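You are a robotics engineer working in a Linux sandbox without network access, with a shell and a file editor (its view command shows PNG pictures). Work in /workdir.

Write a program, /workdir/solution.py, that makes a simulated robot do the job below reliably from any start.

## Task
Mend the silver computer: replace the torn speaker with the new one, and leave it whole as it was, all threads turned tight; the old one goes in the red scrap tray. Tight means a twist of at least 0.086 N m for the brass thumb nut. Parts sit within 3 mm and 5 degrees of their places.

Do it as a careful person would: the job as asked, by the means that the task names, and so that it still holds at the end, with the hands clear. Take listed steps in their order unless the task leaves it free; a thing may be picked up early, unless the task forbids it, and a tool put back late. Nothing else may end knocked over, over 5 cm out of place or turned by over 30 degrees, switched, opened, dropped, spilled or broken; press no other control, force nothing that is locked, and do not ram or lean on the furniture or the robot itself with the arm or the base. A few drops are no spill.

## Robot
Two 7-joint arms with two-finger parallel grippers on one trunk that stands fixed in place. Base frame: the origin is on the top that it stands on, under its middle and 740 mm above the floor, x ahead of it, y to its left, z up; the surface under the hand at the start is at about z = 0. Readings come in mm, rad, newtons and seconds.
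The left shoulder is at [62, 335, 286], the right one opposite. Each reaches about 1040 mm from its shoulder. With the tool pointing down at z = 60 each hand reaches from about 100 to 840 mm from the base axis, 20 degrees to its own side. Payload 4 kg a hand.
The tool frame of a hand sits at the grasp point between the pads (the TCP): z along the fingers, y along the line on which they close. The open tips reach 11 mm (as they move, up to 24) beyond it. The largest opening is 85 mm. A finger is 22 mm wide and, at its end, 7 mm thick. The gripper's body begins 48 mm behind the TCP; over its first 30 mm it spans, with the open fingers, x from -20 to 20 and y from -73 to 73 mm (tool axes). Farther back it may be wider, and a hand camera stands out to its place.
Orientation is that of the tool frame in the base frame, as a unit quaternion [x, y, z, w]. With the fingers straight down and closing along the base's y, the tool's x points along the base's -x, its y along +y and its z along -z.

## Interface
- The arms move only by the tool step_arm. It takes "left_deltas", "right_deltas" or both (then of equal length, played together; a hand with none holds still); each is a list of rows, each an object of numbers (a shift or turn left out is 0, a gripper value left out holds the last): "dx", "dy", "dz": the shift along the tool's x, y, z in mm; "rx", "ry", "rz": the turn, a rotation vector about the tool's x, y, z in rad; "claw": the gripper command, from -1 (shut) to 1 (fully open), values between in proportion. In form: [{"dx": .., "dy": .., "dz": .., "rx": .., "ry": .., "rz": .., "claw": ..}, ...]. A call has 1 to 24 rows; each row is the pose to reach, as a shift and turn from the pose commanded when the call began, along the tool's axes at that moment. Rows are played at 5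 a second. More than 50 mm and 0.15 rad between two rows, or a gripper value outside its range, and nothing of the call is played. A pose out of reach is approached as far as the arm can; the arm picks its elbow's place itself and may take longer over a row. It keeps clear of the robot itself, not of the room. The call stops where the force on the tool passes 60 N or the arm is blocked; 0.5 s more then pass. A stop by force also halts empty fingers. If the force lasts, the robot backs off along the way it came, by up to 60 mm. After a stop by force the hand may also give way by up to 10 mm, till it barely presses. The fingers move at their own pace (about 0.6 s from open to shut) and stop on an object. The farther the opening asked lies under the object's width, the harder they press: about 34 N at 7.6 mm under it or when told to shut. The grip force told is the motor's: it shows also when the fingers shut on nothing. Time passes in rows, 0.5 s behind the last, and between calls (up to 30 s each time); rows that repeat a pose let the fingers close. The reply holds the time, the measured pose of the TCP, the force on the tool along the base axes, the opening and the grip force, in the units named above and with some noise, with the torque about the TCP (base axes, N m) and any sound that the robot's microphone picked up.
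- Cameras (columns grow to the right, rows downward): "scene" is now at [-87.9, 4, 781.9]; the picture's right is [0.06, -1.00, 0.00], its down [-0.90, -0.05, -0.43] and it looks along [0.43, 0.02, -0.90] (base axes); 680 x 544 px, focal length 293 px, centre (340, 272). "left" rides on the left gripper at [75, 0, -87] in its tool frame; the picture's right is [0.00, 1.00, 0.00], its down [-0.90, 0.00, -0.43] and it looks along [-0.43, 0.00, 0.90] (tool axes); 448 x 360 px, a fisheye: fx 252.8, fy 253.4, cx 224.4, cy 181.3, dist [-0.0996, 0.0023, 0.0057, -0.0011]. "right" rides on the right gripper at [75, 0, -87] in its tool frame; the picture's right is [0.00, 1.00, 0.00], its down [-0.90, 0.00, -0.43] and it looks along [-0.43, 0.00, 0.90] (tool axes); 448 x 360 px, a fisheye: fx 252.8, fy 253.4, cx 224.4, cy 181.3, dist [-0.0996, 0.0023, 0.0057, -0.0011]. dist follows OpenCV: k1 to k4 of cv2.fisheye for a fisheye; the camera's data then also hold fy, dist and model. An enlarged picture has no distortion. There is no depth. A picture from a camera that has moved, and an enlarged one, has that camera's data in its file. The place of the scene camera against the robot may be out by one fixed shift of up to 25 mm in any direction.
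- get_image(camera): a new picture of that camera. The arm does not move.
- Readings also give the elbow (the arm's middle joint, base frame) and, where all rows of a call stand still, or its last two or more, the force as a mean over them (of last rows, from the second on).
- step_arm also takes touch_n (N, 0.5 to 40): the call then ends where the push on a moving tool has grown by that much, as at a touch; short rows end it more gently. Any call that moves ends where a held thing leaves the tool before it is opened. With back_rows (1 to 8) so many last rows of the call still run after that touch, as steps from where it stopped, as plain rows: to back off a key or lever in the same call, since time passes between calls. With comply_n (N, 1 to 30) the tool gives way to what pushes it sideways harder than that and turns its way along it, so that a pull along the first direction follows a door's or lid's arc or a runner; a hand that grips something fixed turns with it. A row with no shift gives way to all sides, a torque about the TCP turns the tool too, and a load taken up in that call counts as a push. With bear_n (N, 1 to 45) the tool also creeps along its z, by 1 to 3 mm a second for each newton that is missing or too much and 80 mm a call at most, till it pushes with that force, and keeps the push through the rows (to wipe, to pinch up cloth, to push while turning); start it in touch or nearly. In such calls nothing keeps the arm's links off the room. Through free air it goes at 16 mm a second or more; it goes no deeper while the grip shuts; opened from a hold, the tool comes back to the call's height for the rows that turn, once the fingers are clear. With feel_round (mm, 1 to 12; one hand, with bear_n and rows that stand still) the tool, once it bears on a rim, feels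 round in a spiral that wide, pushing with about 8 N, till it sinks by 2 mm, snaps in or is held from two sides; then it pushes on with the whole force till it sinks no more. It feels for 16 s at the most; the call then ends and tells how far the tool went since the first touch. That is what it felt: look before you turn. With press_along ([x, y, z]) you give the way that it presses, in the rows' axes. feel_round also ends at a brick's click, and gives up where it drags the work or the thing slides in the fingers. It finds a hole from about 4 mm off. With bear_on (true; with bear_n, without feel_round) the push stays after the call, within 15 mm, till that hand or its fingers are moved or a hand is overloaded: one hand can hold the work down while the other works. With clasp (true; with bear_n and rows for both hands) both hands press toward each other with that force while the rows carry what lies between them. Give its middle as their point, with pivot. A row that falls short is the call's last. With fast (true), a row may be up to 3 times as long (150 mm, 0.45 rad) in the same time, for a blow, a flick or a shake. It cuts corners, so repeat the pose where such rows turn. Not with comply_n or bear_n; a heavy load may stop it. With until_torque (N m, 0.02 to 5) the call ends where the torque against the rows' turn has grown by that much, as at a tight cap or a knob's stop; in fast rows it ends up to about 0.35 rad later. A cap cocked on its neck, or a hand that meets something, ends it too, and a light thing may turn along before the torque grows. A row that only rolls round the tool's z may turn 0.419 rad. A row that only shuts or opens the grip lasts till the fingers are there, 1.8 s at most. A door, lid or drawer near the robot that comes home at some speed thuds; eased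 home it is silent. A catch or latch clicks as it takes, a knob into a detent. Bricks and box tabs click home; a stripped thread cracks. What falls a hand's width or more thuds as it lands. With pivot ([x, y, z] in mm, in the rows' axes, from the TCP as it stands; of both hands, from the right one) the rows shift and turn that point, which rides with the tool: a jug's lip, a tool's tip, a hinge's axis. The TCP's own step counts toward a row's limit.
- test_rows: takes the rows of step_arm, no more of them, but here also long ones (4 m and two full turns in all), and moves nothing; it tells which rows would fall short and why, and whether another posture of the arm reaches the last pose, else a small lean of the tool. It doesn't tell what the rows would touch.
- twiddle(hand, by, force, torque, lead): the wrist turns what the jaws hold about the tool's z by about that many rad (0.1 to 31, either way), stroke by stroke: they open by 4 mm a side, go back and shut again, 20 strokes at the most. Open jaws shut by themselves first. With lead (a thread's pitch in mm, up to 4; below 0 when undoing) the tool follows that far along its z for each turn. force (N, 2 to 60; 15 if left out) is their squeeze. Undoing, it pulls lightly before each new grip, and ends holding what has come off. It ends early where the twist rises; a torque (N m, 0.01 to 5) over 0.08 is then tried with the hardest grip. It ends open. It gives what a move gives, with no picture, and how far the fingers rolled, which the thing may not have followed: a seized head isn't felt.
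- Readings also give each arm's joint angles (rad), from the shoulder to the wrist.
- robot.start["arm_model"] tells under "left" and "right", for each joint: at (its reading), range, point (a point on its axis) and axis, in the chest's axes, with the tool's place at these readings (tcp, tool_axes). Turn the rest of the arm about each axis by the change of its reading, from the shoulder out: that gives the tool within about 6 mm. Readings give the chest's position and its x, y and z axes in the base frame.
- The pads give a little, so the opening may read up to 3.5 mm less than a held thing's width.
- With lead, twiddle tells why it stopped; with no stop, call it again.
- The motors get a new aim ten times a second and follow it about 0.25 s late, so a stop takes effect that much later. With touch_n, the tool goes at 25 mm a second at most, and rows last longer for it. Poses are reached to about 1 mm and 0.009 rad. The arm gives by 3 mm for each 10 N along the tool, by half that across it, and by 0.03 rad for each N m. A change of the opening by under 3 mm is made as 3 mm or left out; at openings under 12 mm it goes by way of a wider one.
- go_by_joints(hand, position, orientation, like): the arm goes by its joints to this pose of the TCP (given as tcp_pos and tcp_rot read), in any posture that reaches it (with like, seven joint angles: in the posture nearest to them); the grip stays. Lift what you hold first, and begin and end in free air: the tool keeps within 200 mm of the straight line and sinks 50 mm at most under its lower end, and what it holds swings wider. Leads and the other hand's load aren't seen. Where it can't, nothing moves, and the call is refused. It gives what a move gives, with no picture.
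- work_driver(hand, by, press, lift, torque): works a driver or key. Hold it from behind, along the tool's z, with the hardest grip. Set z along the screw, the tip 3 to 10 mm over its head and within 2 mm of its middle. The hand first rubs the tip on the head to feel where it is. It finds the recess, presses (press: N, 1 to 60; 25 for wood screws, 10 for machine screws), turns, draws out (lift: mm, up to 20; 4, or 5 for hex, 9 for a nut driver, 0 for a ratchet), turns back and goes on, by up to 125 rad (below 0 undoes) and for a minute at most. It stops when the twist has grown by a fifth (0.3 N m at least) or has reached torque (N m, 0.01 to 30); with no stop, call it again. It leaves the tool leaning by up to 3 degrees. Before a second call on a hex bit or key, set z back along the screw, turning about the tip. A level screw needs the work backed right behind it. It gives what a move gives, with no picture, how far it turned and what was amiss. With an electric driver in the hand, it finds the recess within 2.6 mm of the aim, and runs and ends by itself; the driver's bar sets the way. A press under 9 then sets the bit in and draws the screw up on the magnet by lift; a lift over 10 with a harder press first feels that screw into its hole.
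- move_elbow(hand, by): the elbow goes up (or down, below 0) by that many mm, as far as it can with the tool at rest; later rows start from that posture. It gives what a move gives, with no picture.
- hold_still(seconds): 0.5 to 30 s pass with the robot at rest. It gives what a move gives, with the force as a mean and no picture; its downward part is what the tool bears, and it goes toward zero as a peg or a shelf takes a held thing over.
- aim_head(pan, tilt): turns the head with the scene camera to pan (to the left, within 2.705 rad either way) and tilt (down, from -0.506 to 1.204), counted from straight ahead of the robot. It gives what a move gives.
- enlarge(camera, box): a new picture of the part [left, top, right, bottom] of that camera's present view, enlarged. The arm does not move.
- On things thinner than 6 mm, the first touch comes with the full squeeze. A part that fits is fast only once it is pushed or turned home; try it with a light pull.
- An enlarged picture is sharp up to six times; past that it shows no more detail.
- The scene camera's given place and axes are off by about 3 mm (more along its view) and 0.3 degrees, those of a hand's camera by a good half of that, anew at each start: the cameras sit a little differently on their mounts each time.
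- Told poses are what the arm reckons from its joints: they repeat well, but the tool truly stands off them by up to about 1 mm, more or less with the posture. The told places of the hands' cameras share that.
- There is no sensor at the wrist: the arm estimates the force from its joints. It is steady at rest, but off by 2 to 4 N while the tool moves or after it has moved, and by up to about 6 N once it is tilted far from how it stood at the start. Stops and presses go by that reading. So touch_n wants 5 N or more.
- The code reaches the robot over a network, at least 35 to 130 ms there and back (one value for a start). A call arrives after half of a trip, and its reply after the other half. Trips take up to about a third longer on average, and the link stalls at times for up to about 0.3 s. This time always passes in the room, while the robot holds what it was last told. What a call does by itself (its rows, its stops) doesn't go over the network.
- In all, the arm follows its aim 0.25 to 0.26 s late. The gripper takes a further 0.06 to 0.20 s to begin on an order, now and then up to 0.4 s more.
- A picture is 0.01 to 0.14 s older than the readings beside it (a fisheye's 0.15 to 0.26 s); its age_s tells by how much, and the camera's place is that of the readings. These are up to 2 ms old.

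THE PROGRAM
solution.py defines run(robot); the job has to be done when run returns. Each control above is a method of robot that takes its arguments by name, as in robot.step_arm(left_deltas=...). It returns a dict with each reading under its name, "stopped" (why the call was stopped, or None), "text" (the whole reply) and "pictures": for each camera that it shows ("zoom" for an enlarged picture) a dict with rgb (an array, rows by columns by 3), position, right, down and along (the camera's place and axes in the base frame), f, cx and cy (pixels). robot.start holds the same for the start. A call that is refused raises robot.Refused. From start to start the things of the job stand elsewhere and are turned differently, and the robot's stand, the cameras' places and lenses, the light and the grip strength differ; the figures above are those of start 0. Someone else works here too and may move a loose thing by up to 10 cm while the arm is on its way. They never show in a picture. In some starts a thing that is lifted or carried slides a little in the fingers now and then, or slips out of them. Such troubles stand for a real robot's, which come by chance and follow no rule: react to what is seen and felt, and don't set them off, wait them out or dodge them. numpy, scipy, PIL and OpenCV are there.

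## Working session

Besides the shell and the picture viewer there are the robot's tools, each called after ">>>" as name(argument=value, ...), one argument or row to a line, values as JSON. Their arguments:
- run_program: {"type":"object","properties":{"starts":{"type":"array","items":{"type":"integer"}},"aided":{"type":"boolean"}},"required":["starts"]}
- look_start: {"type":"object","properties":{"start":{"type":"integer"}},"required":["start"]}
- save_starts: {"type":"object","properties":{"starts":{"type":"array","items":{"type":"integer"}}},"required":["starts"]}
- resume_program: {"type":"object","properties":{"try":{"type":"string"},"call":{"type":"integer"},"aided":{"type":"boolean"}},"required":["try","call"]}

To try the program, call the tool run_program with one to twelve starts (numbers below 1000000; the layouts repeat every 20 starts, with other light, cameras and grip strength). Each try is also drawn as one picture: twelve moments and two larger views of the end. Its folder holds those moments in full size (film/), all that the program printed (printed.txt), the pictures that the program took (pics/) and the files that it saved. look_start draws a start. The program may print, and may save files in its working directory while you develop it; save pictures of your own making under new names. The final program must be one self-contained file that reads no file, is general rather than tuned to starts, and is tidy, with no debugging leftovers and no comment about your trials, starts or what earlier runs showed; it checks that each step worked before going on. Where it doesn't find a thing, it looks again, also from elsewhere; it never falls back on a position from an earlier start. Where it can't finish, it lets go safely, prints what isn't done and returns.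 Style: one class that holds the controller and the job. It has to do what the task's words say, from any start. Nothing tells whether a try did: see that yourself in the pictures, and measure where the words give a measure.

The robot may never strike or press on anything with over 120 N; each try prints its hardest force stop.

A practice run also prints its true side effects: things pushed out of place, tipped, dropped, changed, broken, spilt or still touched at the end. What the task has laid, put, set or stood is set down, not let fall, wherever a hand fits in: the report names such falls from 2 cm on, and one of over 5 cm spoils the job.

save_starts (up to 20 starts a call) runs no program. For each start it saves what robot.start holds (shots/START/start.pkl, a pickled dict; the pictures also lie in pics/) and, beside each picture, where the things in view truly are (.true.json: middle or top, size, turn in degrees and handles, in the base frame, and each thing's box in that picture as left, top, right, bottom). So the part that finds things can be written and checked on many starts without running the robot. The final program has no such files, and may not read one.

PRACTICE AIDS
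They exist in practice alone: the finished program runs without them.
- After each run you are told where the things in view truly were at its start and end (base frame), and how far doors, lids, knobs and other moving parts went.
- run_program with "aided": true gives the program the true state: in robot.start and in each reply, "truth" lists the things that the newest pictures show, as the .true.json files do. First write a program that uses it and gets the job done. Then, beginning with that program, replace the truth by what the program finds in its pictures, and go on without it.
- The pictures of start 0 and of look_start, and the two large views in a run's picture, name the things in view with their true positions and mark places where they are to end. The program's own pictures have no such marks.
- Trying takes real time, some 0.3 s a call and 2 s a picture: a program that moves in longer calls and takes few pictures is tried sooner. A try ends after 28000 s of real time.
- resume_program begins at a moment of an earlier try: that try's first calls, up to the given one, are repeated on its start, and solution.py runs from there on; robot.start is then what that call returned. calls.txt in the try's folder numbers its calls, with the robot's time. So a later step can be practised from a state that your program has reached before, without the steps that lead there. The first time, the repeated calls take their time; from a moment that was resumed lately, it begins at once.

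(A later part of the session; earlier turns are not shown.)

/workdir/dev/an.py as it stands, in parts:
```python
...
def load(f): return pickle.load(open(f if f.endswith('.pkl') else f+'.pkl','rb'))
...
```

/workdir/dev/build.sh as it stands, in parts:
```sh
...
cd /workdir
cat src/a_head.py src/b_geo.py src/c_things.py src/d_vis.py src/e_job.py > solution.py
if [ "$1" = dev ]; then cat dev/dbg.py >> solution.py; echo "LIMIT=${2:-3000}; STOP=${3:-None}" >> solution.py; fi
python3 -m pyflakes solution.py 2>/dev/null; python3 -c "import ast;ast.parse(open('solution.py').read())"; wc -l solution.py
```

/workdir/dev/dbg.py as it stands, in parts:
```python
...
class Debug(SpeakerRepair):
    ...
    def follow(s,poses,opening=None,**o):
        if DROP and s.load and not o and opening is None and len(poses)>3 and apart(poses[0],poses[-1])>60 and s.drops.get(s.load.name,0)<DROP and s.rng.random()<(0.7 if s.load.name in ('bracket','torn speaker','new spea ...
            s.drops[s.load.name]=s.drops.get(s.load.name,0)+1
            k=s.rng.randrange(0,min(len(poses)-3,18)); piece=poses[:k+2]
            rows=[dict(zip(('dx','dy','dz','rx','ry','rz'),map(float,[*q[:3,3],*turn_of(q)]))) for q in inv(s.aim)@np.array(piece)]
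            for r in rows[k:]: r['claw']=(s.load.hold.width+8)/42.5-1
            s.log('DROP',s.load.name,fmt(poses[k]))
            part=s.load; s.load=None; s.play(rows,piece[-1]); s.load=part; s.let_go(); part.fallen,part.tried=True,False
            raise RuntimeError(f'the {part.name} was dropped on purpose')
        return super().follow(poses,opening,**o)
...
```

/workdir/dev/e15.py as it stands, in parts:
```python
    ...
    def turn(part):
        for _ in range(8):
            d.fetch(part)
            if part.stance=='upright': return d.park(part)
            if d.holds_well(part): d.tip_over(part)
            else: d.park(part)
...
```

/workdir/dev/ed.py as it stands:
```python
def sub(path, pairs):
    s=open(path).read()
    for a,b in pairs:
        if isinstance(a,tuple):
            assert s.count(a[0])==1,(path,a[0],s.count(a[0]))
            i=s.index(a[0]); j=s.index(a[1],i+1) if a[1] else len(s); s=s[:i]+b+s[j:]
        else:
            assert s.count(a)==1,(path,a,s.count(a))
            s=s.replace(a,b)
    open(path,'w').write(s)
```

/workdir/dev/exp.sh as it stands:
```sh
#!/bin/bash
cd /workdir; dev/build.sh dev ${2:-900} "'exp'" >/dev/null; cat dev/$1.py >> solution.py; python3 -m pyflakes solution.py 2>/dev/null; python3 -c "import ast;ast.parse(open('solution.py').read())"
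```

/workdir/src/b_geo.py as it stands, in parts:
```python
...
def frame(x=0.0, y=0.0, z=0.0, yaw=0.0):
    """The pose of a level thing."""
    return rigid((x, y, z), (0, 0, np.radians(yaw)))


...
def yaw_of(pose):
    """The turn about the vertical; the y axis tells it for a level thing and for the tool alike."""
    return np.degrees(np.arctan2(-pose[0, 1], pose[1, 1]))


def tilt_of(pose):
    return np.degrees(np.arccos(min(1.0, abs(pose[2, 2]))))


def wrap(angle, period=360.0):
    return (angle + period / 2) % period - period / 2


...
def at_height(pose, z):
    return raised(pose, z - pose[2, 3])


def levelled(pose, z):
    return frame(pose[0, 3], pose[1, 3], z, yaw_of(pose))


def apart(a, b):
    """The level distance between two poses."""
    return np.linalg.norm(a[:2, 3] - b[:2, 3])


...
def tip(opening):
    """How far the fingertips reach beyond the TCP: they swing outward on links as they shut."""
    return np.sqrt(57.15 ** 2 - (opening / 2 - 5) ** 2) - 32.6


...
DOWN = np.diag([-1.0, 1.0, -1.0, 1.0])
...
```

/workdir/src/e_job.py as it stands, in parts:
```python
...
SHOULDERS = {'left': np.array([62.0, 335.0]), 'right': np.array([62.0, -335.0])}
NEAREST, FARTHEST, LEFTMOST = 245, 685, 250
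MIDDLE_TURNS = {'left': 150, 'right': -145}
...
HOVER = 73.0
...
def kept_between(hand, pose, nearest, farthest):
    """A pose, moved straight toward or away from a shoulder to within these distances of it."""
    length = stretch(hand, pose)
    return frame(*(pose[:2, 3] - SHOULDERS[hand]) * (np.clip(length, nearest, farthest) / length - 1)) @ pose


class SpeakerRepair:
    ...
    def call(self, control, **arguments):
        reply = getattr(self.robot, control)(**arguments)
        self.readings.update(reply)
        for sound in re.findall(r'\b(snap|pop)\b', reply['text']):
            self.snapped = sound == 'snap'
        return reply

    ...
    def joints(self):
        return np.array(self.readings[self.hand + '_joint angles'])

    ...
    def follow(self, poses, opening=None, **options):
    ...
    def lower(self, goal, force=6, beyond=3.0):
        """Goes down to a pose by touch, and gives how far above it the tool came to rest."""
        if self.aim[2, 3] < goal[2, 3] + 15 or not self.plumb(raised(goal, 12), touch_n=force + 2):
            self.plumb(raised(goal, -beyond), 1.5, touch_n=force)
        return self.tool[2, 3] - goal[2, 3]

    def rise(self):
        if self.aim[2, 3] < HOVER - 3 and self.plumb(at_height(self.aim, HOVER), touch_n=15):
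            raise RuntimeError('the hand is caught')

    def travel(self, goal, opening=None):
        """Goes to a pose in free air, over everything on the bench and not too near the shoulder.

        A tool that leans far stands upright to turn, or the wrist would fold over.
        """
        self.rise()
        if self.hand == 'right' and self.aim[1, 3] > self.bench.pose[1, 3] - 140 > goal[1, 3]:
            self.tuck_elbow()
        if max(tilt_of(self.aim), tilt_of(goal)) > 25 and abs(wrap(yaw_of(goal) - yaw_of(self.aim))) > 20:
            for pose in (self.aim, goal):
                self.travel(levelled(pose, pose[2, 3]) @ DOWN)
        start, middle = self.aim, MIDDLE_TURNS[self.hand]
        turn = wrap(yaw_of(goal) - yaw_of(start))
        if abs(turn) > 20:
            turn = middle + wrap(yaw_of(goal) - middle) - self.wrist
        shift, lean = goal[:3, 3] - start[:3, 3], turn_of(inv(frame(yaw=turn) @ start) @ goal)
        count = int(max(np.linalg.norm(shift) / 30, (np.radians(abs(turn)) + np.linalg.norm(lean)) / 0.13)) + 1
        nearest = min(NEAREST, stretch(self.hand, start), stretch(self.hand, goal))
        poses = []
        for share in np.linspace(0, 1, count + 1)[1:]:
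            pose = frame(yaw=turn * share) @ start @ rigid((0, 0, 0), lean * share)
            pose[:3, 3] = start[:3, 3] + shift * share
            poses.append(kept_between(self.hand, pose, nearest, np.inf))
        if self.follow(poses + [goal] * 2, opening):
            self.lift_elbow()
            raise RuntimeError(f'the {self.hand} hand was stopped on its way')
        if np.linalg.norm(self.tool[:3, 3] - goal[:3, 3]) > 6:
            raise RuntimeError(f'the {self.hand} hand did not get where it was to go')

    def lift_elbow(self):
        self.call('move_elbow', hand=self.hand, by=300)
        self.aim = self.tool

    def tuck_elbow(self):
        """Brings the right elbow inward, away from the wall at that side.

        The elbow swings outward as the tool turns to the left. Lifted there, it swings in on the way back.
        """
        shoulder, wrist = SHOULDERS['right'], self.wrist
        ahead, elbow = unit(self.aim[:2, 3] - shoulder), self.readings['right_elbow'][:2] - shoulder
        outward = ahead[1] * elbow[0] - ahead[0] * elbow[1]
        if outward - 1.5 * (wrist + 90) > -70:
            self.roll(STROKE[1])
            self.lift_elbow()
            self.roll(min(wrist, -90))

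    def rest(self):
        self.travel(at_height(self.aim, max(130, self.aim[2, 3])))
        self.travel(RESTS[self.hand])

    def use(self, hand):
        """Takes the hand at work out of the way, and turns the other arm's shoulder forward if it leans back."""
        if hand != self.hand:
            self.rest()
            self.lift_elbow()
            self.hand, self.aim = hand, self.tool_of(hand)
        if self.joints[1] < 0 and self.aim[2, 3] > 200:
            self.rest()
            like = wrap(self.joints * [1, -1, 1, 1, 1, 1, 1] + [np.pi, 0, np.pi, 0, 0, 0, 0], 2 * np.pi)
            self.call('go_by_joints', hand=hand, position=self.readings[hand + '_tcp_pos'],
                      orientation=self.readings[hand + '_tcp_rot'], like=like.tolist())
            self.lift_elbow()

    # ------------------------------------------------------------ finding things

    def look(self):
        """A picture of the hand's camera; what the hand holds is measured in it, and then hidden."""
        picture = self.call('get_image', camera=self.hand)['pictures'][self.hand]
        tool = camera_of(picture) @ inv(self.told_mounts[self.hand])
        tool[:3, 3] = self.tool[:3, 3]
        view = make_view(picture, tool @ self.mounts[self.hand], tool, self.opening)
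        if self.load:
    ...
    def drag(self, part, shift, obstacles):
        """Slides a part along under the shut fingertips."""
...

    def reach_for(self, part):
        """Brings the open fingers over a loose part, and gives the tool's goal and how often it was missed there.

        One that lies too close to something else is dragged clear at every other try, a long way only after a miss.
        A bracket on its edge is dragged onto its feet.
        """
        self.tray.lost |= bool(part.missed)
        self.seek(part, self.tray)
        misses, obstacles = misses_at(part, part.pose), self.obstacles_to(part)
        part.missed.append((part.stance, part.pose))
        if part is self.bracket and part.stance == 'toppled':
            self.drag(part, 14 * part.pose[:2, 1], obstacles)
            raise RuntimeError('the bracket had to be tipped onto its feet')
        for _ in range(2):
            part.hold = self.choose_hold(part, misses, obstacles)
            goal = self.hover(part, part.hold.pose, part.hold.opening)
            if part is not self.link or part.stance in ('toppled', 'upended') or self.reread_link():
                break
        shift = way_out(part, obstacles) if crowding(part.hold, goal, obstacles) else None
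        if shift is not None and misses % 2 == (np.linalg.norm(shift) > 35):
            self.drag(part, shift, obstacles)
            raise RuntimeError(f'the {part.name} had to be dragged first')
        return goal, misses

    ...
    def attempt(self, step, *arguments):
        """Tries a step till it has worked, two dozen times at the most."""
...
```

```bash
cd /workdir; for a in "125 192 212" "128 211 228" "134 219 236"; do set -- $a; echo "## $1"; awk -v a=$2 -v b=$3 '$1>=a && $1<=b' runs/035_start$1/log.txt | grep " J" | sed 's/F \[[^]]*\]//' | cut -c1-150; done
```

```text
## 125
 193  406.2     step_ right_d=6 (416.8,-176.1,169.9 y-90.0 t0.3)  o 85.1 sw-25 ey-158 J63,27,55,111,-27,56,95 
 195  411.1     step_ right_d=7 (360.2,-125.2,72.9 y-93.6 t20.6)  o 53.1 sw-5 ey-188 J53,26,13,139,-59,-5,105 
 197  412.3     step_ right_d=3 touch_n=8 (361.1,-126.4,59.5 y-93.8 t20.6)  o 53.1 sw-0 ey-196 J44,28,2,140,-54,-11,100 
 198  414.6     step_ right_d=9 touch_n=6 (361.1,-126.2,46.9 y-93.8 t20.6)  o 53.1 sw3 ey-196 J40,31,-3,140,-50,-14,96 
 199  416.1     step_ right_d=1 (361.1,-126.2,47.2 y-93.8 t20.6)  o 42.9 sw3 ey-196 J40,31,-3,140,-50,-14,96 
 200  417.8     step_ right_d=6 touch_n=25 (360.9,-126.2,55.2 y-93.8 t20.6)  o 42.9 sw1 ey-196 J42,29,0,140,-52,-12,98 
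 201  419.2     step_ right_d=4 touch_n=15 (361.4,-125.8,73.5 y-93.8 t20.6)  o 42.9 sw-4 ey-192 J51,25,12,140,-57,-5,104 
 202  421.1     step_ right_d=7 (444.6,-234.2,72.7 y-90.5 t0.1)  o 42.9 sw-21 ey-175 J40,36,38,116,-34,40,109 
 204  422.8     step_ right_d=5 touch_n=8 (445.4,-232.4,52.1 y-91.0 t0.1)  o 42.9 sw-21 ey-168 J39,38,36,116,-37,37,111 
 205  425.4     step_ right_d=13 touch_n=6 (445.7,-232.5,40.3 y-91.0 t0.1)  o 42.9 sw-21 ey-168 J38,40,34,116,-39,36,112 stopped in row 11 (right hand
 206  426.4     step_ right_d=1 (445.6,-232.5,40.3 y-90.9 t0.1)  o 53.6 sw-21 ey-168 J38,40,34,116,-39,36,112 
 207  428.3     step_ right_d=7 touch_n=15 (445.4,-232.3,73.1 y-90.9 t0.1)  o 53.6 sw-21 ey-174 J41,36,38,115,-34,40,108 
 209  430.6     step_ right_d=8 (276.4,-212.7,72.7 y-72.4 t0.3)  o 53.6 sw-12 ey-204 J54,22,33,142,-32,22,115 
 211  432.2     step_ right_d=5 touch_n=8 (276.1,-212.5,48.3 y-72.3 t0.3)  o 53.6 sw-10 ey-198 J46,27,23,143,-40,16,122 
 212  434.4     step_ right_d=8 touch_n=6 (276.2,-212.3,36.9 y-72.3 t0.3)  o 53.6 sw-8 ey-199 J42,29,18,144,-43,13,124 
## 128
 212  459.1     step_ right_d=7 (357.6,-80.3,72.7 y-93.2 t19.2)  o 53.2 sw-14 ey-137 J70,29,29,134,-42,5,83 
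 214  460.3     step_ right_d=3 touch_n=8 (358.5,-79.3,58.8 y-93.4 t19.2)  o 53.2 sw-11 ey-135 J66,31,23,134,-43,1,83 
 215  462.7     step_ right_d=9 touch_n=6 (357.9,-79.6,46.9 y-93.2 t19.2)  o 53.2 sw-8 ey-134 J61,32,17,134,-43,-2,83 
 216  464.4     step_ right_d=1 (357.9,-79.6,46.9 y-93.2 t19.2)  o 42.8 sw-8 ey-134 J61,32,17,134,-43,-2,83 
 217  466.1     step_ right_d=6 touch_n=25 (358.1,-79.3,55.5 y-93.4 t19.2)  o 42.8 sw-10 ey-135 J64,31,21,134,-43,1,83 
 218  467.5     step_ right_d=4 touch_n=15 (358.2,-79.6,73.2 y-93.2 t19.2)  o 42.8 sw-14 ey-135 J71,29,30,133,-46,6,86 
 219  469.5     step_ right_d=7 (444.3,-183.8,73.3 y-90.6 t0.2)  o 42.8 sw-21 ey-151 J46,37,37,113,-33,41,100 
 221  471.1     step_ right_d=5 touch_n=8 (445.9,-183.0,51.4 y-90.6 t0.2)  o 42.8 sw-21 ey-147 J44,39,34,113,-35,39,102 
 222  473.9     step_ right_d=12 touch_n=6 (446.3,-182.8,40.3 y-90.5 t0.3)  o 42.8 sw-20 ey-148 J43,40,32,114,-36,36,103 stopped in row 11 (right hand
 223  474.8     step_ right_d=1 (445.4,-182.2,40.3 y-90.5 t0.2)  o 52.9 sw-20 ey-145 J43,40,33,113,-36,37,102 
 224  476.8     step_ right_d=7 touch_n=15 (446.2,-182.6,73.0 y-90.5 t0.1)  o 52.9 sw-21 ey-153 J45,37,36,112,-32,41,99 
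 226  480.7     step_ right_d=16 (285.4,-175.9,72.8 y168.1 t0.3)  o 52.9 sw-33 ey-90 J81,35,65,138,-55,39,15 
 228  482.5     step_ right_d=6 touch_n=8 (286.0,-175.2,46.1 y168.1 t0.2)  o 52.9 sw-32 ey-76 J75,38,58,139,-63,36,22 
## 134
 220  466.6     step_ right_d=7 (357.9,-106.1,73.3 y-103.6 t22.2)  o 53.1 sw-21 ey-107 J82,32,42,136,-54,5,83 
 222  468.0     step_ right_d=3 touch_n=8 (357.8,-106.1,61.5 y-103.2 t22.2)  o 53.1 sw-17 ey-111 J76,32,33,137,-55,1,84 
 223  470.1     step_ right_d=8 touch_n=6 (358.1,-106.9,49.0 y-103.3 t22.3)  o 53.1 sw-13 ey-114 J69,33,25,137,-54,-4,83 
 224  471.6     step_ right_d=1 (358.1,-106.5,49.4 y-103.2 t22.4)  o 42.9 sw-13 ey-114 J69,33,25,137,-54,-4,83 
 225  473.4     step_ right_d=6 touch_n=25 (357.7,-105.6,58.3 y-103.2 t22.2)  o 42.9 sw-16 ey-111 J74,32,31,137,-55,-1,83 
 226  474.5     step_ right_d=3 touch_n=15 (357.6,-106.2,73.2 y-103.2 t22.2)  o 42.9 sw-20 ey-109 J81,32,41,136,-53,5,83 
 227  476.5     step_ right_d=7 (443.4,-183.9,73.1 y-90.3 t0.1)  o 42.9 sw-23 ey-141 J48,37,40,113,-36,42,103 
 229  478.2     step_ right_d=5 touch_n=8 (445.1,-183.9,52.7 y-91.0 t0.1)  o 42.9 sw-24 ey-131 J48,40,40,114,-40,40,106 
 230  481.2     step_ right_d=13 touch_n=6 (445.7,-183.2,40.4 y-90.8 t0.2)  o 42.9 sw-24 ey-130 J47,42,38,114,-41,39,107 stopped in row 12 (right hand
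 231  482.1     step_ right_d=1 (445.8,-183.1,40.4 y-90.8 t0.6)  o 52.8 sw-24 ey-127 J47,42,38,113,-40,39,106 
 232  484.1     step_ right_d=7 touch_n=15 (445.2,-183.2,73.0 y-90.8 t0.4)  o 52.8 sw-24 ey-136 J49,38,41,112,-36,43,103 
 234  486.6     step_ right_d=9 (267.5,-175.7,72.5 y-43.8 t0.2)  o 52.8 sw-10 ey-194 J59,22,28,140,-28,22,130 
 236  488.2     step_ right_d=5 touch_n=8 (267.6,-175.7,48.6 y-43.8 t0.3)  o 52.8 sw-9 ey-182 J52,27,21,141,-34,16,135 
```

```bash
cd /workdir; cat > /tmp/p.py <<'E'
exec(open('dev/ed.py').read())
sub('src/e_job.py',[
(("    def travel(self","        start, middle = self.aim"),
'''    def travel(self, goal, opening=None):
        """Goes to a pose in free air, over everything on the bench.

        A tool that leans stands upright for the way, or the wrist could fold over.
        """
        self.rise()
        legs = [goal]
        far = apart(self.aim, goal) > 40 or abs(wrap(yaw_of(goal) - yaw_of(self.aim))) > 20
        if far and max(tilt_of(self.aim), tilt_of(goal)) > 10:
            legs[:0] = [kept_between(self.hand, levelled(pose, max(100, pose[2, 3])) @ DOWN, NEAREST, np.inf)
                        for pose in (self.aim, goal)]
        for leg in legs:
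            if self.hand == 'right' and tilt_of(self.aim) < 10:
                if self.joints[WRIST_PITCH] < -15:
                    self.glide(at_height(self.aim, 250))
                    self.unfold(WRIST_PITCH)
                if self.aim[1, 3] > self.bench.pose[1, 3] - 140 > leg[1, 3]:
                    self.tuck_elbow()
            self.glide(leg, opening)

    def glide(self, goal, opening=None):
        """Goes to a pose by the straightest way that is not too near the shoulder."""
'''),
("""    def tuck_elbow(self):""",'''    def unfold(self, joint):
        """Brings a joint that has folded over back to its usual side; its two neighbours make half a turn."""
        like, three = self.joints, slice(joint - 1, joint + 2)
        like[three] = wrap(like[three] * [1, -1, 1] + [np.pi, 0, np.pi], 2 * np.pi)
        self.call('go_by_joints', hand=self.hand, position=self.readings[self.hand + '_tcp_pos'],
                  orientation=self.readings[self.hand + '_tcp_rot'], like=like.tolist())
        self.lift_elbow()

    def tuck_elbow(self):'''),
(("        if self.joints[1] < 0 and","    # ------------------------------------------------------------ finding"),
'''        if self.joints[SHOULDER_PITCH] < 0 and self.aim[2, 3] > 200:
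            self.rest()
            self.unfold(SHOULDER_PITCH)

'''),
("NEAREST, FARTHEST, LEFTMOST =","SHOULDER_PITCH, WRIST_PITCH = 1, 5\nNEAREST, FARTHEST, LEFTMOST ="),
("""            self.drag(part, 14 * part.pose[:2, 1], obstacles)
""","""            self.push_over(part)
"""),
("    def reach_for(self, part):",'''    def push_over(self, part):
        """Pushes a part that stands on its edge onto its feet, with the side of the shut fingertips."""
        yaw = 180 * (abs(wrap(yaw_of(part.pose) - MIDDLE_TURNS[self.hand])) > 90)
        way = [part.pose @ frame(0, y, part.spots[0][2] - 3 + tip(0), yaw) @ DOWN for y in range(-15, 6, 5)]
        self.travel(at_height(way[0], HOVER), 0)
        if self.lower(way[0], beyond=0) < 2:
            self.follow(way[1:], touch_n=10)
        self.rise()

    def reach_for(self, part):'''),
("A bracket on its edge is dragged onto its feet.","A bracket on its edge is pushed onto its feet."),
])
E
python3 /tmp/p.py; dev/exp.sh e21 1100; sed -n 222,230p runs/037_start145/calls.txt; wc -l runs/037_start145/calls.txt
```

```text
222 535.6 s get_image
223 564.1 s step_arm
224 564.2 s get_image
225 572.0 s step_arm
226 572.9 s move_elbow
227 575.8 s step_arm
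228 580.4 s step_arm
229 580.5 s get_image
230 581.8 s step_arm
247 runs/037_start145/calls.txt
```

>>> resume_program(
  try="037_start145",
  call=228,
  aided=true,
)

```text
start 145: the program ran to its end; ended at 636 s after 38 calls; force stops 0; side effects: none; picture: runs/038_start145/film.png
truly, at the start (base frame, mm): new speaker middle [249.0, -177.0, 14.0], turned -71.0 degrees; speaker bracket middle [251.0, 80.0, 30.0], turned -90.0 degrees; brass thumb nut middle [203.0, 80.0, 33.0], turned -90.0 degrees; brass thumb nut middle [299.0, 80.0, 33.0], turned -90.0 degrees; green speaker guard middle [266.0, 11.0, 23.0], turned -90.0 degrees; white speaker link middle [287.0, 133.0, 30.0], turned -90.0 degrees; torn speaker middle [253.0, 65.0, 20.0], turned -90.0 degrees; red scrap tray top [436.0, -191.0, 12.0], turned -90.0 degrees; red scrap tray middle [436.0, -191.0, 18.0], turned -90.0 degrees; speaker leaflet middle [623.0, 106.0, 133.0], turned -90.0 degrees; silver computer middle [309.0, 139.0, 22.0], turned -90.0 degrees; repair work board middle [351.0, 109.0, 4.0], turned -90.0 degrees
truly, at the end (base frame, mm): new speaker middle [439.0, -190.0, 18.0], turned -89.0 degrees; speaker bracket middle [330.0, -177.0, 15.0], turned -177.0 degrees; green speaker guard middle [266.0, 11.0, 23.0], turned -90.0 degrees; white speaker link middle [287.0, 133.0, 30.0], turned -90.0 degrees; torn speaker middle [253.0, 65.0, 20.0], turned -90.0 degrees; red scrap tray top [438.0, -191.0, 12.0], turned -89.0 degrees; silver computer middle [309.0, 139.0, 22.0], turned -90.0 degrees; repair work board middle [351.0, 109.0, 4.0], turned -90.0 degrees; red scrap tray middle [438.0, -191.0, 18.0], turned -89.0 degrees; speaker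 leaflet middle [623.0, 106.0, 133.0], turned -90.0 degrees; purple cloth middle [375.0, 660.0, 14.0], its own corners [[257.0, 711.0, 12.0], [280.0, 602.0, 1.0], [426.0, 562.0, 1.0], [464.0, 771.0, 1.0]], 34% lying open
Trouble: the right hand did not get where it was to go.
Trouble: the right hand did not get where it was to go.
Trouble: the right hand did not get where it was to go.
Trouble: the right hand did not get where it was to go.
Trouble: the right hand did not get where it was to go.
Trouble: the right hand did not get where it was to go.
```

```bash
cd /workdir; cat runs/038_start145/log.txt | head -30 | cut -c1-400
```

```text
   0  581.6 ===== survey real 0
   1  584.6     step_ right_d=12 (190.5,144.4,169.4 y-90.0 t0.2) F [-2.9, 0.2, -1.0] o 85.1 sw59 ey-127 J38,56,-76,88,-125,-80,152 
   3  586.5     step_ right_d=6 (261.2,75.4,170.0 y-89.8 t0.2) F [-3.7, 1.1, 0.1] o 85.1 sw60 ey-211 J22,54,-80,96,-125,-78,159 
   4  586.5 v1 sight computer (250.5,81.2,-0.0 y0.1 t0.0) seen 1.00 match 0.76 TRUE (251.0,80.0,0.0 y-0.0 t0.0) tilt 0 ERR -0.5 1.2 -0.0 0.1
   4  586.5       cpu 1.7
   5  590.3     step_ right_d=15 (263.2,77.1,137.9 y-56.1 t0.4) F [-3.5, 0.7, -0.8] o 85.1 sw112 ey-139 J29,89,-118,98,-95,-117,175 right hand out of reach, approached as far as the arm can: row 6 (row 6: joint 6, 7 at its end (1 is at the shoulder); short by 7.0 mm and 0.14 rad)
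   5  590.3 !!!!! RuntimeError('the right hand did not get where it was to go')
   6  592.3     step_ right_d=7 (190.5,145.1,169.8 y-90.0 t0.3) F [-2.3, -1.3, -1.0] o 85.1 sw87 ey-95 J38,72,-99,87,-108,-100,142 
   8  594.1     step_ right_d=6 (261.2,74.3,169.6 y-90.0 t0.2) F [-3.1, 0.9, -2.2] o 85.1 sw89 ey-182 J24,73,-103,96,-109,-100,147 
   9  594.1 v3 sight computer (250.5,81.4,-0.1 y0.1 t0.0) seen 1.00 match 0.75 TRUE (251.0,80.0,0.0 y-0.0 t0.0) tilt 0 ERR -0.5 1.4 -0.1 0.1
   9  594.1       cpu 1.6
  10  597.8     step_ right_d=15 (262.6,76.6,137.6 y-55.9 t0.0) F [-3.2, 1.5, -1.0] o 85.1 sw112 ey-139 J29,89,-118,98,-95,-117,175 right hand out of reach, approached as far as the arm can: row 6 (row 6: joint 6, 7 at its end (1 is at the shoulder); short by 7.0 mm and 0.14 rad)
  10  597.8 !!!!! RuntimeError('the right hand did not get where it was to go')
  11  599.7     step_ right_d=7 (191.0,145.1,170.3 y-90.0 t0.2) F [-2.0, -1.3, -1.2] o 85.1 sw88 ey-96 J38,72,-100,88,-107,-100,142 
  13  601.6     step_ right_d=6 (260.6,74.6,170.2 y-90.0 t0.2) F [-5.3, 0.7, -1.1] o 85.1 sw90 ey-182 J24,73,-103,96,-109,-101,146 
  14  601.6 v5 sight computer (250.3,81.3,-0.0 y0.1 t0.0) seen 1.00 match 0.75 TRUE (251.0,80.0,0.0 y-0.0 t0.0) tilt 0 ERR -0.7 1.3 -0.0 0.1
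  14  601.6       cpu 1.7
  15  605.4     step_ right_d=15 (263.3,76.4,137.7 y-55.8 t0.3) F [-1.7, 0.3, -0.7] o 85.1 sw113 ey-139 J29,89,-118,98,-95,-118,175 right hand out of reach, approached as far as the arm can: row 6 (row 6: joint 6, 7 at its end (1 is at the shoulder); short by 7.0 mm and 0.14 rad)
  15  605.4 !!!!! RuntimeError('the right hand did not get where it was to go')
  16  607.4     step_ right_d=7 (191.9,145.2,170.3 y-90.2 t0.3) F [-3.6, 0.5, -1.1] o 85.1 sw88 ey-96 J38,72,-100,88,-107,-100,141 
  18  609.2     step_ right_d=6 (260.0,75.3,169.7 y-90.2 t0.2) F [-3.3, 0.1, -1.0] o 85.1 sw90 ey-180 J24,73,-103,96,-109,-101,146 
  19  609.2 v7 sight computer (250.4,81.4,0.0 y0.1 t0.0) seen 1.00 match 0.76 TRUE (251.0,80.0,0.0 y-0.0 t0.0) tilt 0 ERR -0.6 1.4 0.0 0.1
  19  609.2       cpu 1.8
  20  613.1     step_ right_d=15 (262.3,76.4,136.2 y-55.8 t0.2) F [-2.8, 0.2, -0.2] o 85.1 sw113 ey-140 J29,89,-118,99,-95,-117,175 right hand out of reach, approached as far as the arm can: row 6 (row 6: joint 6, 7 at its end (1 is at the shoulder); short by 7.0 mm and 0.122 rad)
  20  613.1 !!!!! RuntimeError('the right hand did not get where it was to go')
  21  615.1     step_ right_d=7 (190.4,145.4,170.8 y-90.1 t0.3) F [-2.0, -1.8, -1.3] o 85.1 sw86 ey-99 J37,71,-98,88,-109,-98,142 
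  23  616.9     step_ right_d=6 (261.0,75.1,169.7 y-90.2 t0.2) F [-4.2, 0.7, -0.7] o 85.1 sw88 ey-183 J23,72,-102,96,-110,-99,147 
  24  616.9 v9 sight computer (250.2,81.3,-0.0 y0.1 t0.0) seen 1.00 match 0.75 TRUE (251.0,80.0,0.0 y-0.0 t0.0) tilt 0 ERR -0.8 1.3 -0.0 0.1
  24  616.9       cpu 1.9
  25  620.9     step_ right_d=15 (263.4,76.3,137.5 y-55.9 t0.3) F [-3.5, -0.4, -0.6] o 85.1 sw112 ey-139 J29,89,-118,98,-95,-118,175 right hand out of reach, approached as far as the arm can: row 6 (row 6: joint 6, 7 at its end (1 is at the shoulder); short by 7.0 mm and 0.14 rad)
```

```bash
cd /workdir; sed -i 's/self.joints\[WRIST_PITCH\] < -15/self.joints[WRIST_PITCH] < -0.25/' src/e_job.py; dev/exp.sh e21 1100
```

```text
(no output)
```

>>> resume_program(
  try="037_start145",
  call=228,
  aided=true,
)

```text
start 145: the program ran to its end; ended at 843 s after 87 calls; force stops 0; side effects: none; picture: runs/039_start145/film.png
truly, at the start (base frame, mm): new speaker middle [249.0, -177.0, 14.0], turned -71.0 degrees; speaker bracket middle [251.0, 80.0, 30.0], turned -90.0 degrees; brass thumb nut middle [203.0, 80.0, 33.0], turned -90.0 degrees; brass thumb nut middle [299.0, 80.0, 33.0], turned -90.0 degrees; green speaker guard middle [266.0, 11.0, 23.0], turned -90.0 degrees; white speaker link middle [287.0, 133.0, 30.0], turned -90.0 degrees; torn speaker middle [253.0, 65.0, 20.0], turned -90.0 degrees; red scrap tray top [436.0, -191.0, 12.0], turned -90.0 degrees; red scrap tray middle [436.0, -191.0, 18.0], turned -90.0 degrees; speaker leaflet middle [623.0, 106.0, 133.0], turned -90.0 degrees; silver computer middle [309.0, 139.0, 22.0], turned -90.0 degrees; repair work board middle [351.0, 109.0, 4.0], turned -90.0 degrees
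truly, at the end (base frame, mm): new speaker middle [439.0, -190.0, 18.0], turned -89.0 degrees; speaker bracket middle [252.0, 80.0, 30.0], turned 90.0 degrees; brass thumb nut middle [451.0, -352.0, 5.0], turned -157.0 degrees; green speaker guard middle [267.0, 11.0, 23.0], turned -90.0 degrees; white speaker link middle [287.0, 133.0, 30.0], turned -90.0 degrees; torn speaker middle [253.0, 64.0, 20.0], turned -90.0 degrees; red scrap tray top [438.0, -191.0, 12.0], turned -89.0 degrees; red scrap tray middle [438.0, -191.0, 18.0], turned -89.0 degrees; purple cloth middle [375.0, 660.0, 14.0], its own corners [[257.0, 711.0, 12.0], [280.0, 602.0, 1.0], [426.0, 562.0, 1.0], [464.0, 771.0, 1.0]], 34% lying open; speaker leaflet middle [623.0, 106.0, 133.0], turned -90.0 degrees
Trouble: the fingers did not close on the bracket.
Trouble: the fingers met something on the way to the bracket.
Trouble: the bracket had to be tipped onto its feet.
finished
```

```bash
cd /workdir; cat runs/039_start145/log.txt | head -90 | sed 's/F \[[^]]*\]//' | cut -c1-260
```

```text
   0  581.6 ===== survey real 0
   1  583.2     step_ right_d=5 (260.6,-140.4,249.9 y-90.0 t0.1)  o 85.1 sw73 ey-438 J-17,51,-114,117,-135,-90,161 
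   2  587.7     go_by hand=right positio=[260.6, -140.4, 249.9] orienta=[0.707, 0.707, 0.0, -0.001] like=[-0.295, 0.892, -1.993, 2.04, 0.7885926535897929, 1.5670000000000002, -0.32459265358979295] (307.9,17.5,282.8 y-72.5 t47.2)  o 85.1 sw68 ey-488 J-27,50,-11
   3  589.3     move_ hand=right by=300 (307.9,17.7,282.8 y-72.5 t47.3)  o 85.1 sw47 ey-481 J-35,36,-103,133,-100,-23,175 right hand out of reach, approached as far as the arm can: row 1|the right forearm leant on something, up to 11 N|hardest press of base, t
   4  592.1     step_ right_d=11 (191.4,145.2,169.5 y-90.1 t0.1)  o 85.1 sw50 ey-133 J40,50,-67,87,-133,-74,157 hardest press of base, trunk or arm so far: 51 N|stops so far: 1
   6  593.7     step_ right_d=5 (191.1,145.3,250.9 y-90.1 t0.1)  o 85.1 sw50 ey-150 J39,45,-71,79,-137,-85,161 hardest press of base, trunk or arm so far: 51 N|stops so far: 1
   7  607.8     go_by hand=right positio=[191.1, 145.3, 250.9] orienta=[0.708, 0.707, 0.001, 0.0] like=[0.688, 0.792, -1.243, 1.384, 0.7455926535897932, 1.4779999999999998, -0.3265926535897936] (191.2,145.1,251.3 y-89.8 t0.1)  o 85.1 sw47 ey-153 J40,43,-67,79,
   8  610.7     move_ hand=right by=300 (190.9,145.1,251.0 y-90.2 t0.1)  o 85.1 sw3 ey-146 J72,28,-3,81,1,72,14 right hand out of reach, approached as far as the arm can: row 1|hardest press of base, trunk or arm so far: 51 N|stops so far: 1
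   9  612.7     step_ right_d=7 (261.5,75.2,169.7 y-90.3 t0.1)  o 85.1 sw2 ey-161 J61,28,-3,97,1,55,25 hardest press of base, trunk or arm so far: 51 N|stops so far: 1
  10  612.7 v1 sight computer (250.4,81.4,-0.0 y0.1 t0.0) seen 1.00 match 0.77 TRUE (251.0,80.0,0.0 y-0.0 t0.0) tilt 0 ERR -0.6 1.4 -0.0 0.1
  10  612.7       cpu 1.8
  11  618.1     step_ right_d=15 (270.2,81.4,85.1 y0.3 t0.3)  o 85.1 sw16 ey-141 J47,39,-24,100,21,45,98 hardest press of base, trunk or arm so far: 51 N|stops so far: 1
  12  618.1 v2 spot computer (250.0,79.8,-0.6 y0.1 t0.0) seen 0.95 match 0.85 TRUE (251.0,80.0,0.0 y-0.0 t0.0) tilt 0 ERR -1.0 -0.2 -0.6 0.1
  13  623.2     step_ right_d=22 (235.9,79.7,85.1 y-158.4 t0.3)  o 85.1 sw-11 ey-89 J80,35,20,105,-17,42,-29 hardest press of base, trunk or arm so far: 51 N|stops so far: 1
  14  624.8     step_ right_d=5 (229.9,80.4,85.2 y-179.8 t0.3)  o 85.1 sw-14 ey-82 J85,36,26,105,-22,43,-47 hardest press of base, trunk or arm so far: 51 N|stops so far: 1
  15  624.8 v3 spot computer (251.6,80.7,-0.4 y0.1 t0.0) seen 0.95 match 0.86 TRUE (251.0,80.0,0.0 y-0.0 t0.0) tilt 0 ERR 0.6 0.7 -0.4 0.1
  16  628.5     step_ right_d=15 (251.1,60.9,85.1 y-89.6 t0.1)  o 85.1 sw0 ey-121 J65,34,1,106,-1,40,27 hardest press of base, trunk or arm so far: 51 N|stops so far: 1
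  17  628.5 v4 spot computer (250.9,80.4,0.0 y0.0 t0.0) seen 0.98 match 0.79 TRUE (251.0,80.0,0.0 y-0.0 t0.0) tilt 0 ERR -0.1 0.4 0.0 0.0
  17  628.5 ===== seek scrap tray real 41
  18  630.6     step_ right_d=6 (251.5,61.0,85.5 y30.2 t0.2)  o 85.1 sw63 ey-197 J23,62,-77,105,65,72,90 hardest press of base, trunk or arm so far: 51 N|stops so far: 1
  19  633.6     move_ hand=right by=300 (250.9,60.4,85.3 y30.2 t0.2)  o 85.1 sw8 ey-138 J55,34,-12,106,11,40,136 right hand out of reach, approached as far as the arm can: row 1|hardest press of base, trunk or arm so far: 51 N|stops so far: 1
  20  635.7     step_ right_d=6 (251.0,60.7,85.8 y-89.8 t0.3)  o 85.1 sw-49 ey-7 J105,51,69,108,-55,63,77 hardest press of base, trunk or arm so far: 51 N|stops so far: 1
  21  638.2     step_ right_d=10 (296.3,-155.3,169.6 y-89.8 t0.2)  o 85.1 sw-37 ey-123 J100,29,88,127,-35,57,98 hardest press of base, trunk or arm so far: 51 N|stops so far: 1
  23  640.1     step_ right_d=6 (366.5,-224.1,169.6 y-90.2 t0.0)  o 85.1 sw-34 ey-131 J76,29,80,122,-34,57,112 hardest press of base, trunk or arm so far: 51 N|stops so far: 1
  24  640.1 v6 sight scrap tray (437.9,-190.1,8.0 y0.5 t0.0) seen 0.97 match 0.98 TRUE (438.0,-191.0,8.0 y1.0 t0.0) tilt 0 ERR -0.1 0.9 -0.0 -0.5
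  24  640.1       cpu 0.6
  24  640.1 ===== fit bracket real 51
  25  643.0     step_ right_d=8 (225.4,-125.1,170.3 y-90.2 t0.0)  o 85.1 sw-41 ey-136 J121,30,98,131,-36,59,89 hardest press of base, trunk or arm so far: 51 N|stops so far: 1
  27  644.8     step_ right_d=6 (295.9,-195.2,170.0 y-90.3 t0.0)  o 85.1 sw-33 ey-148 J98,25,91,130,-31,54,102 hardest press of base, trunk or arm so far: 51 N|stops so far: 1
  28  644.8 v8 sight bracket (303.9,14.4,16.4 y-91.3 t12.7) seen 0.65 match 0.88 TRUE (330.0,-177.0,8.0 y-87.0 t0.0) tilt 95 ERR -26.6 192.3 5.8 -4.3
  28  644.8       cpu 25.8
  28  644.8   hold right (48.0,0.0,25.0 y0.0 t0.0) 12.8 misses 0 crowd 10
  29  672.4     step_ right_d=3 (296.0,-195.1,170.0 y-89.8 t0.1)  o 24.4 sw-33 ey-149 J98,25,91,130,-31,54,102 hardest press of base, trunk or arm so far: 51 N|stops so far: 1
  30  674.8     step_ right_d=9 (299.0,-27.1,99.7 y-90.9 t0.2)  o 24.4 sw-44 ey-31 J96,45,70,116,-51,58,89 hardest press of base, trunk or arm so far: 51 N|stops so far: 1
  31  676.2     step_ right_d=4 (298.8,-28.2,73.5 y-91.3 t12.5)  o 24.4 sw-52 ey8 J103,54,72,113,-47,57,78 hardest press of base, trunk or arm so far: 51 N|stops so far: 1
  32  676.2 v9 spot bracket (319.0,22.4,16.4 y-90.2 t12.6) seen 1.00 match 0.64 TRUE (330.0,-177.0,8.0 y-87.0 t0.0) tilt 95 ERR -11.5 200.2 5.8 -3.2
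  33  677.8     step_ right_d=3 (314.7,-21.1,73.8 y-90.2 t12.4)  o 24.4 sw-52 ey12 J101,55,71,111,-47,58,79 hardest press of base, trunk or arm so far: 51 N|stops so far: 1
  34  679.0     step_ right_d=3 touch_n=8 (314.9,-21.4,61.5 y-90.2 t12.5)  o 24.4 sw-52 ey17 J100,56,69,111,-48,56,79 hardest press of base, trunk or arm so far: 51 N|stops so far: 1
  35  681.2     step_ right_d=8 touch_n=6 (315.2,-20.3,50.9 y-90.2 t12.3)  o 24.4 sw-52 ey23 J100,57,69,111,-50,56,80 hardest press of base, trunk or arm so far: 51 N|stops so far: 1
  35  681.2   lower gap 1.2 off [ 0.2 -0.1]
  36  682.2     step_ right_d=1 (314.9,-20.2,50.5 y-90.3 t12.2)  o 0.0 sw-52 ey23 J100,57,69,111,-50,56,80 hardest press of base, trunk or arm so far: 51 N|stops so far: 1
  37  683.8     step_ right_d=1 (315.1,-20.2,50.9 y-90.2 t12.3)  o 24.0 sw-52 ey22 J100,57,69,111,-50,56,80 hardest press of base, trunk or arm so far: 51 N|stops so far: 1
  37  683.8 !!!!! RuntimeError('the fingers did not close on the bracket')
  38  685.3     step_ right_d=5 touch_n=15 (314.9,-20.5,73.7 y-90.3 t12.2)  o 24.0 sw-52 ey12 J101,55,71,111,-47,58,79 hardest press of base, trunk or arm so far: 51 N|stops so far: 1
  39  686.7     step_ right_d=4 (315.4,-20.4,100.1 y-90.2 t0.3)  o 85.1 sw-44 ey-27 J94,45,69,114,-51,58,90 hardest press of base, trunk or arm so far: 51 N|stops so far: 1
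  40  688.9     step_ right_d=8 (225.8,-125.5,169.6 y-90.2 t0.3)  o 85.1 sw-36 ey-155 J121,27,96,132,-33,56,85 hardest press of base, trunk or arm so far: 51 N|stops so far: 1
  41  690.0     step_ right_d=3 (226.1,-125.1,170.5 y-90.2 t0.3)  o 85.1 sw-36 ey-155 J122,27,96,131,-33,56,85 hardest press of base, trunk or arm so far: 51 N|stops so far: 1
  43  691.9     step_ right_d=6 (295.7,-194.8,170.1 y-90.2 t0.2)  o 85.1 sw-30 ey-164 J97,22,88,130,-28,53,98 hardest press of base, trunk or arm so far: 51 N|stops so far: 1
  44  691.9 v11 sight bracket (305.7,16.4,13.0 y-89.4 t5.4) seen 0.65 match 0.86 TRUE (330.0,-177.0,8.0 y-87.0 t0.0) tilt 95 ERR -24.7 193.5 2.5 -2.4
  44  691.9       cpu 25.4
  44  691.9 v11 sight scrap tray (437.7,-190.2,8.0 y0.6 t0.0) seen 0.90 match 1.00 TRUE (438.0,-191.0,8.0 y1.0 t0.0) tilt 0 ERR -0.3 0.8 -0.0 -0.4
  44  691.9       cpu 0.7
  44  691.9   hold right (-48.0,-0.0,25.0 y-180.0 t0.0) 12.8 misses 1 crowd 15
  45  723.2     step_ right_d=22 (301.7,33.9,84.7 y112.2 t4.7)  o 24.0 sw-73 ey48 J106,67,89,111,-69,77,-65 hardest press of base, trunk or arm so far: 51 N|stops so far: 1
  46  724.8     step_ right_d=5 (303.6,65.2,72.7 y90.8 t5.3)  o 24.0 sw-70 ey50 J105,67,84,104,-67,75,-94 hardest press of base, trunk or arm so far: 51 N|stops so far: 1
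  47  724.8 v12 spot bracket (320.4,29.0,10.6 y-89.8 t5.0) seen 0.95 match 0.59 TRUE (330.0,-177.0,8.0 y-87.0 t0.0) tilt 95 ERR -9.9 206.2 0.1 -2.8
  48  726.3     step_ right_d=3 (318.8,77.7,72.8 y90.2 t4.9)  o 24.0 sw-70 ey54 J102,67,83,100,-67,76,-96 hardest press of base, trunk or arm so far: 51 N|stops so far: 1
  49  728.2     step_ right_d=6 touch_n=8 (319.0,78.1,54.9 y90.2 t4.9)  o 24.0 sw-69 ey58 J102,69,82,101,-68,74,-95 hardest press of base, trunk or arm so far: 51 N|stops so far: 1|stopped in row 6 (right hand): TOUCH now lies on the row's line, as far along a
  49  728.2   lower gap 20.9 off [0.7 0.3]
  49  728.2 !!!!! RuntimeError('the fingers met something on the way to the bracket')
  50  729.6     step_ right_d=4 touch_n=15 (318.7,77.9,72.8 y90.3 t5.0)  o 24.0 sw-69 ey53 J102,67,83,100,-66,75,-96 hardest press of base, trunk or arm so far: 51 N|stops so far: 1
  51  734.2     step_ right_d=13 (318.9,78.3,73.1 y29.8 t4.9)  o 24.0 sw50 ey-184 J26,58,-63,97,61,67,101 hardest press of base, trunk or arm so far: 51 N|stops so far: 1
  52  736.9     move_ hand=right by=300 (318.2,77.9,72.6 y30.1 t5.0)  o 24.0 sw4 ey-108 J58,39,-5,98,12,43,140 right hand out of reach, approached as far as the arm can: row 1|hardest press of base, trunk or arm so far: 51 N|stops so far: 1
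  53  741.9     step_ right_d=13 (318.3,78.5,73.1 y90.1 t4.9)  o 24.0 sw-61 ey40 J101,62,76,100,-61,69,-99 hardest press of base, trunk or arm so far: 51 N|stops so far: 1
  54  746.8     step_ right_d=22 (237.1,-100.5,158.4 y-111.3 t1.0)  o 84.7 sw-15 ey-219 J99,14,58,129,-19,45,40 hardest press of base, trunk or arm so far: 51 N|stops so far: 1
  55  748.4     step_ right_d=5 (225.6,-125.4,169.8 y-90.2 t0.3)  o 84.7 sw-8 ey-271 J100,7,55,131,-9,45,51 hardest press of base, trunk or arm so far: 51 N|stops so far: 1
  57  750.2     step_ right_d=6 (294.9,-195.9,170.4 y-90.2 t0.3)  o 84.7 sw-11 ey-256 J82,10,60,130,-11,46,75 hardest press of base, trunk or arm so far: 51 N|stops so far: 1
  58  750.2 v14 sight bracket TOPPLED (331.5,-176.2,8.0 y-87.2 t0.0) seen 1.00 match 0.60 TRUE (330.0,-177.0,8.0 y-87.0 t0.0) tilt 95 ERR 1.5 0.8 -2.5 -0.2
  58  750.2       cpu 25.0
  58  750.2 v14 sight scrap tray (437.8,-190.2,7.9 y0.6 t0.0) seen 0.91 match 1.00 TRUE (438.0,-191.0,8.0 y1.0 t0.0) tilt 0 ERR -0.2 0.8 -0.1 -0.4
  58  750.2       cpu 0.6
  59  777.9     step_ right_d=6 (317.3,-177.1,72.7 y-87.4 t0.1)  o 0.0 sw-19 ey-156 J62,28,41,133,-38,30,103 hardest press of base, trunk or arm so far: 51 N|stops so far: 1
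  60  779.3     step_ right_d=4 touch_n=8 (315.8,-176.7,54.4 y-87.4 t0.0)  o 0.0 sw-18 ey-149 J58,30,37,134,-42,27,106 hardest press of base, trunk or arm so far: 51 N|stops so far: 1
  61  781.5     step_ right_d=8 touch_n=6 (316.1,-176.7,42.3 y-87.4 t0.2)  o 0.0 sw-17 ey-147 J55,32,33,135,-45,24,109 hardest press of base, trunk or arm so far: 51 N|stops so far: 1
  61  781.5   lower gap -0.3 off [-0.4  0.2]
  62  782.8     step_ right_d=4 touch_n=10 (336.5,-175.9,42.6 y-87.4 t0.1)  o 0.0 sw-18 ey-144 J54,33,34,131,-44,27,108 hardest press of base, trunk or arm so far: 51 N|stops so far: 1
  63  784.8     step_ right_d=7 touch_n=15 (336.1,-174.8,72.8 y-87.4 t0.1)  o 0.0 sw-19 ey-151 J60,30,41,130,-38,32,103 hardest press of base, trunk or arm so far: 51 N|stops so far: 1
  63  784.8 !!!!! RuntimeError('the bracket had to be tipped onto its feet')
  64  787.0     step_ right_d=8 (226.0,-124.8,169.9 y-89.8 t0.2)  o 85.1 sw-10 ey-263 J104,8,60,131,-10,45,53 hardest press of base, trunk or arm so far: 51 N|stops so far: 1
  66  788.8     step_ right_d=6 (295.9,-195.5,170.1 y-89.8 t0.2)  o 85.1 sw-13 ey-248 J85,11,64,130,-13,46,78 hardest press of base, trunk or arm so far: 51 N|stops so far: 1
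  67  788.8 v16 sight bracket (341.7,-175.6,8.1 y-86.9 t0.0) seen 1.00 match 0.77 TRUE (343.0,-177.0,8.0 y93.0 t0.0) tilt 0 ERR -1.3 1.4 0.1 0.1
  67  788.8       cpu 22.6
  67  788.8 v16 sight scrap tray (438.0,-190.4,7.9 y0.5 t0.0) seen 0.90 match 1.00 TRUE (438.0,-191.0,8.0 y1.0 t0.0) tilt 0 ERR -0.1 0.6 -0.1 -0.5
  67  788.8       cpu 0.6
  67  788.8   hold right (0.0,0.0,26.8 y-180.0 t0.0) 12.8 misses 0 crowd 0
  68  817.1     step_ right_d=22 (338.0,-176.8,80.9 y107.6 t0.0)  o 23.5 sw-56 ey-2 J81,52,84,130,-62,62,-32 hardest press of base, trunk or arm so far: 51 N|stops so far: 1
  69  818.5     step_ right_d=4 (341.3,-175.9,73.0 y93.0 t0.2)  o 23.5 sw-58 ey9 J80,54,84,130,-64,64,-45 hardest press of base, trunk or arm so far: 51 N|stops so far: 1
  70  818.5 v17 spot bracket (342.8,-176.0,7.9 y-87.0 t0.0) seen 1.00 match 0.66 TRUE (343.0,-177.0,8.0 y93.0 t0.0) tilt 0 ERR -0.2 1.0 -0.1 0.0
  71  820.4     step_ right_d=6 touch_n=8 (342.3,-176.6,46.9 y93.0 t0.2)  o 23.5 sw-59 ey19 J78,58,80,131,-69,63,-42 hardest press of base, trunk or arm so far: 51 N|stops so far: 1
  72  822.7     step_ right_d=9 touch_n=6 (342.4,-175.7,34.6 y93.0 t0.2)  o 23.5 sw-58 ey22 J77,59,78,131,-72,62,-41 hardest press of base, trunk or arm so far: 51 N|stops so far: 1
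```

```bash
cd /workdir; cat > /tmp/p.py <<'E'
exec(open('dev/ed.py').read())
sub('src/e_job.py',[
("                    self.glide(at_height(self.aim, 250))\n","                    self.glide(frame(*self.bench.pose[:2, 3], 250, yaw_of(self.aim)) @ DOWN)\n"),
])
sub('dev/dbg.py',[
("s.rng.random()<(0.7 if s.load.name in ('bracket','torn speaker','new speaker') else 0.08)","s.rng.random()<ODDS.get(s.load.name,ODDS[None])"),
("DROP=0\n","DROP=0; ODDS={'bracket':0.7,'torn speaker':0.7,'new speaker':0.7,None:0.08}\n"),
("k=s.rng.randrange(0,min(len(poses)-3,18))","k=s.rng.randrange(0,min(len(poses)-2,20))"),
])
E
python3 /tmp/p.py; cat > dev/e22.py <<'E'

DROP=6; ODDS={'bracket':0.75,None:0}
def exp(d):
    def go(step,*a):
        if not d.attempt(step,*a): raise SystemExit
    go(d.survey); go(d.seek,d.tray,d.new)
    for p in d.covers[::-1]: go(d.take_off,p)
    while d.drops.get('bracket',0)<DROP and time.time()-d.t0<1100:
        go(d.fit,d.bracket); go(d.take_off,d.bracket)
    go(d.fit,d.bracket); go(d.clear_hands); print('finished',d.drops)
E
dev/exp.sh e22 1700
```

```text
(no output)
```

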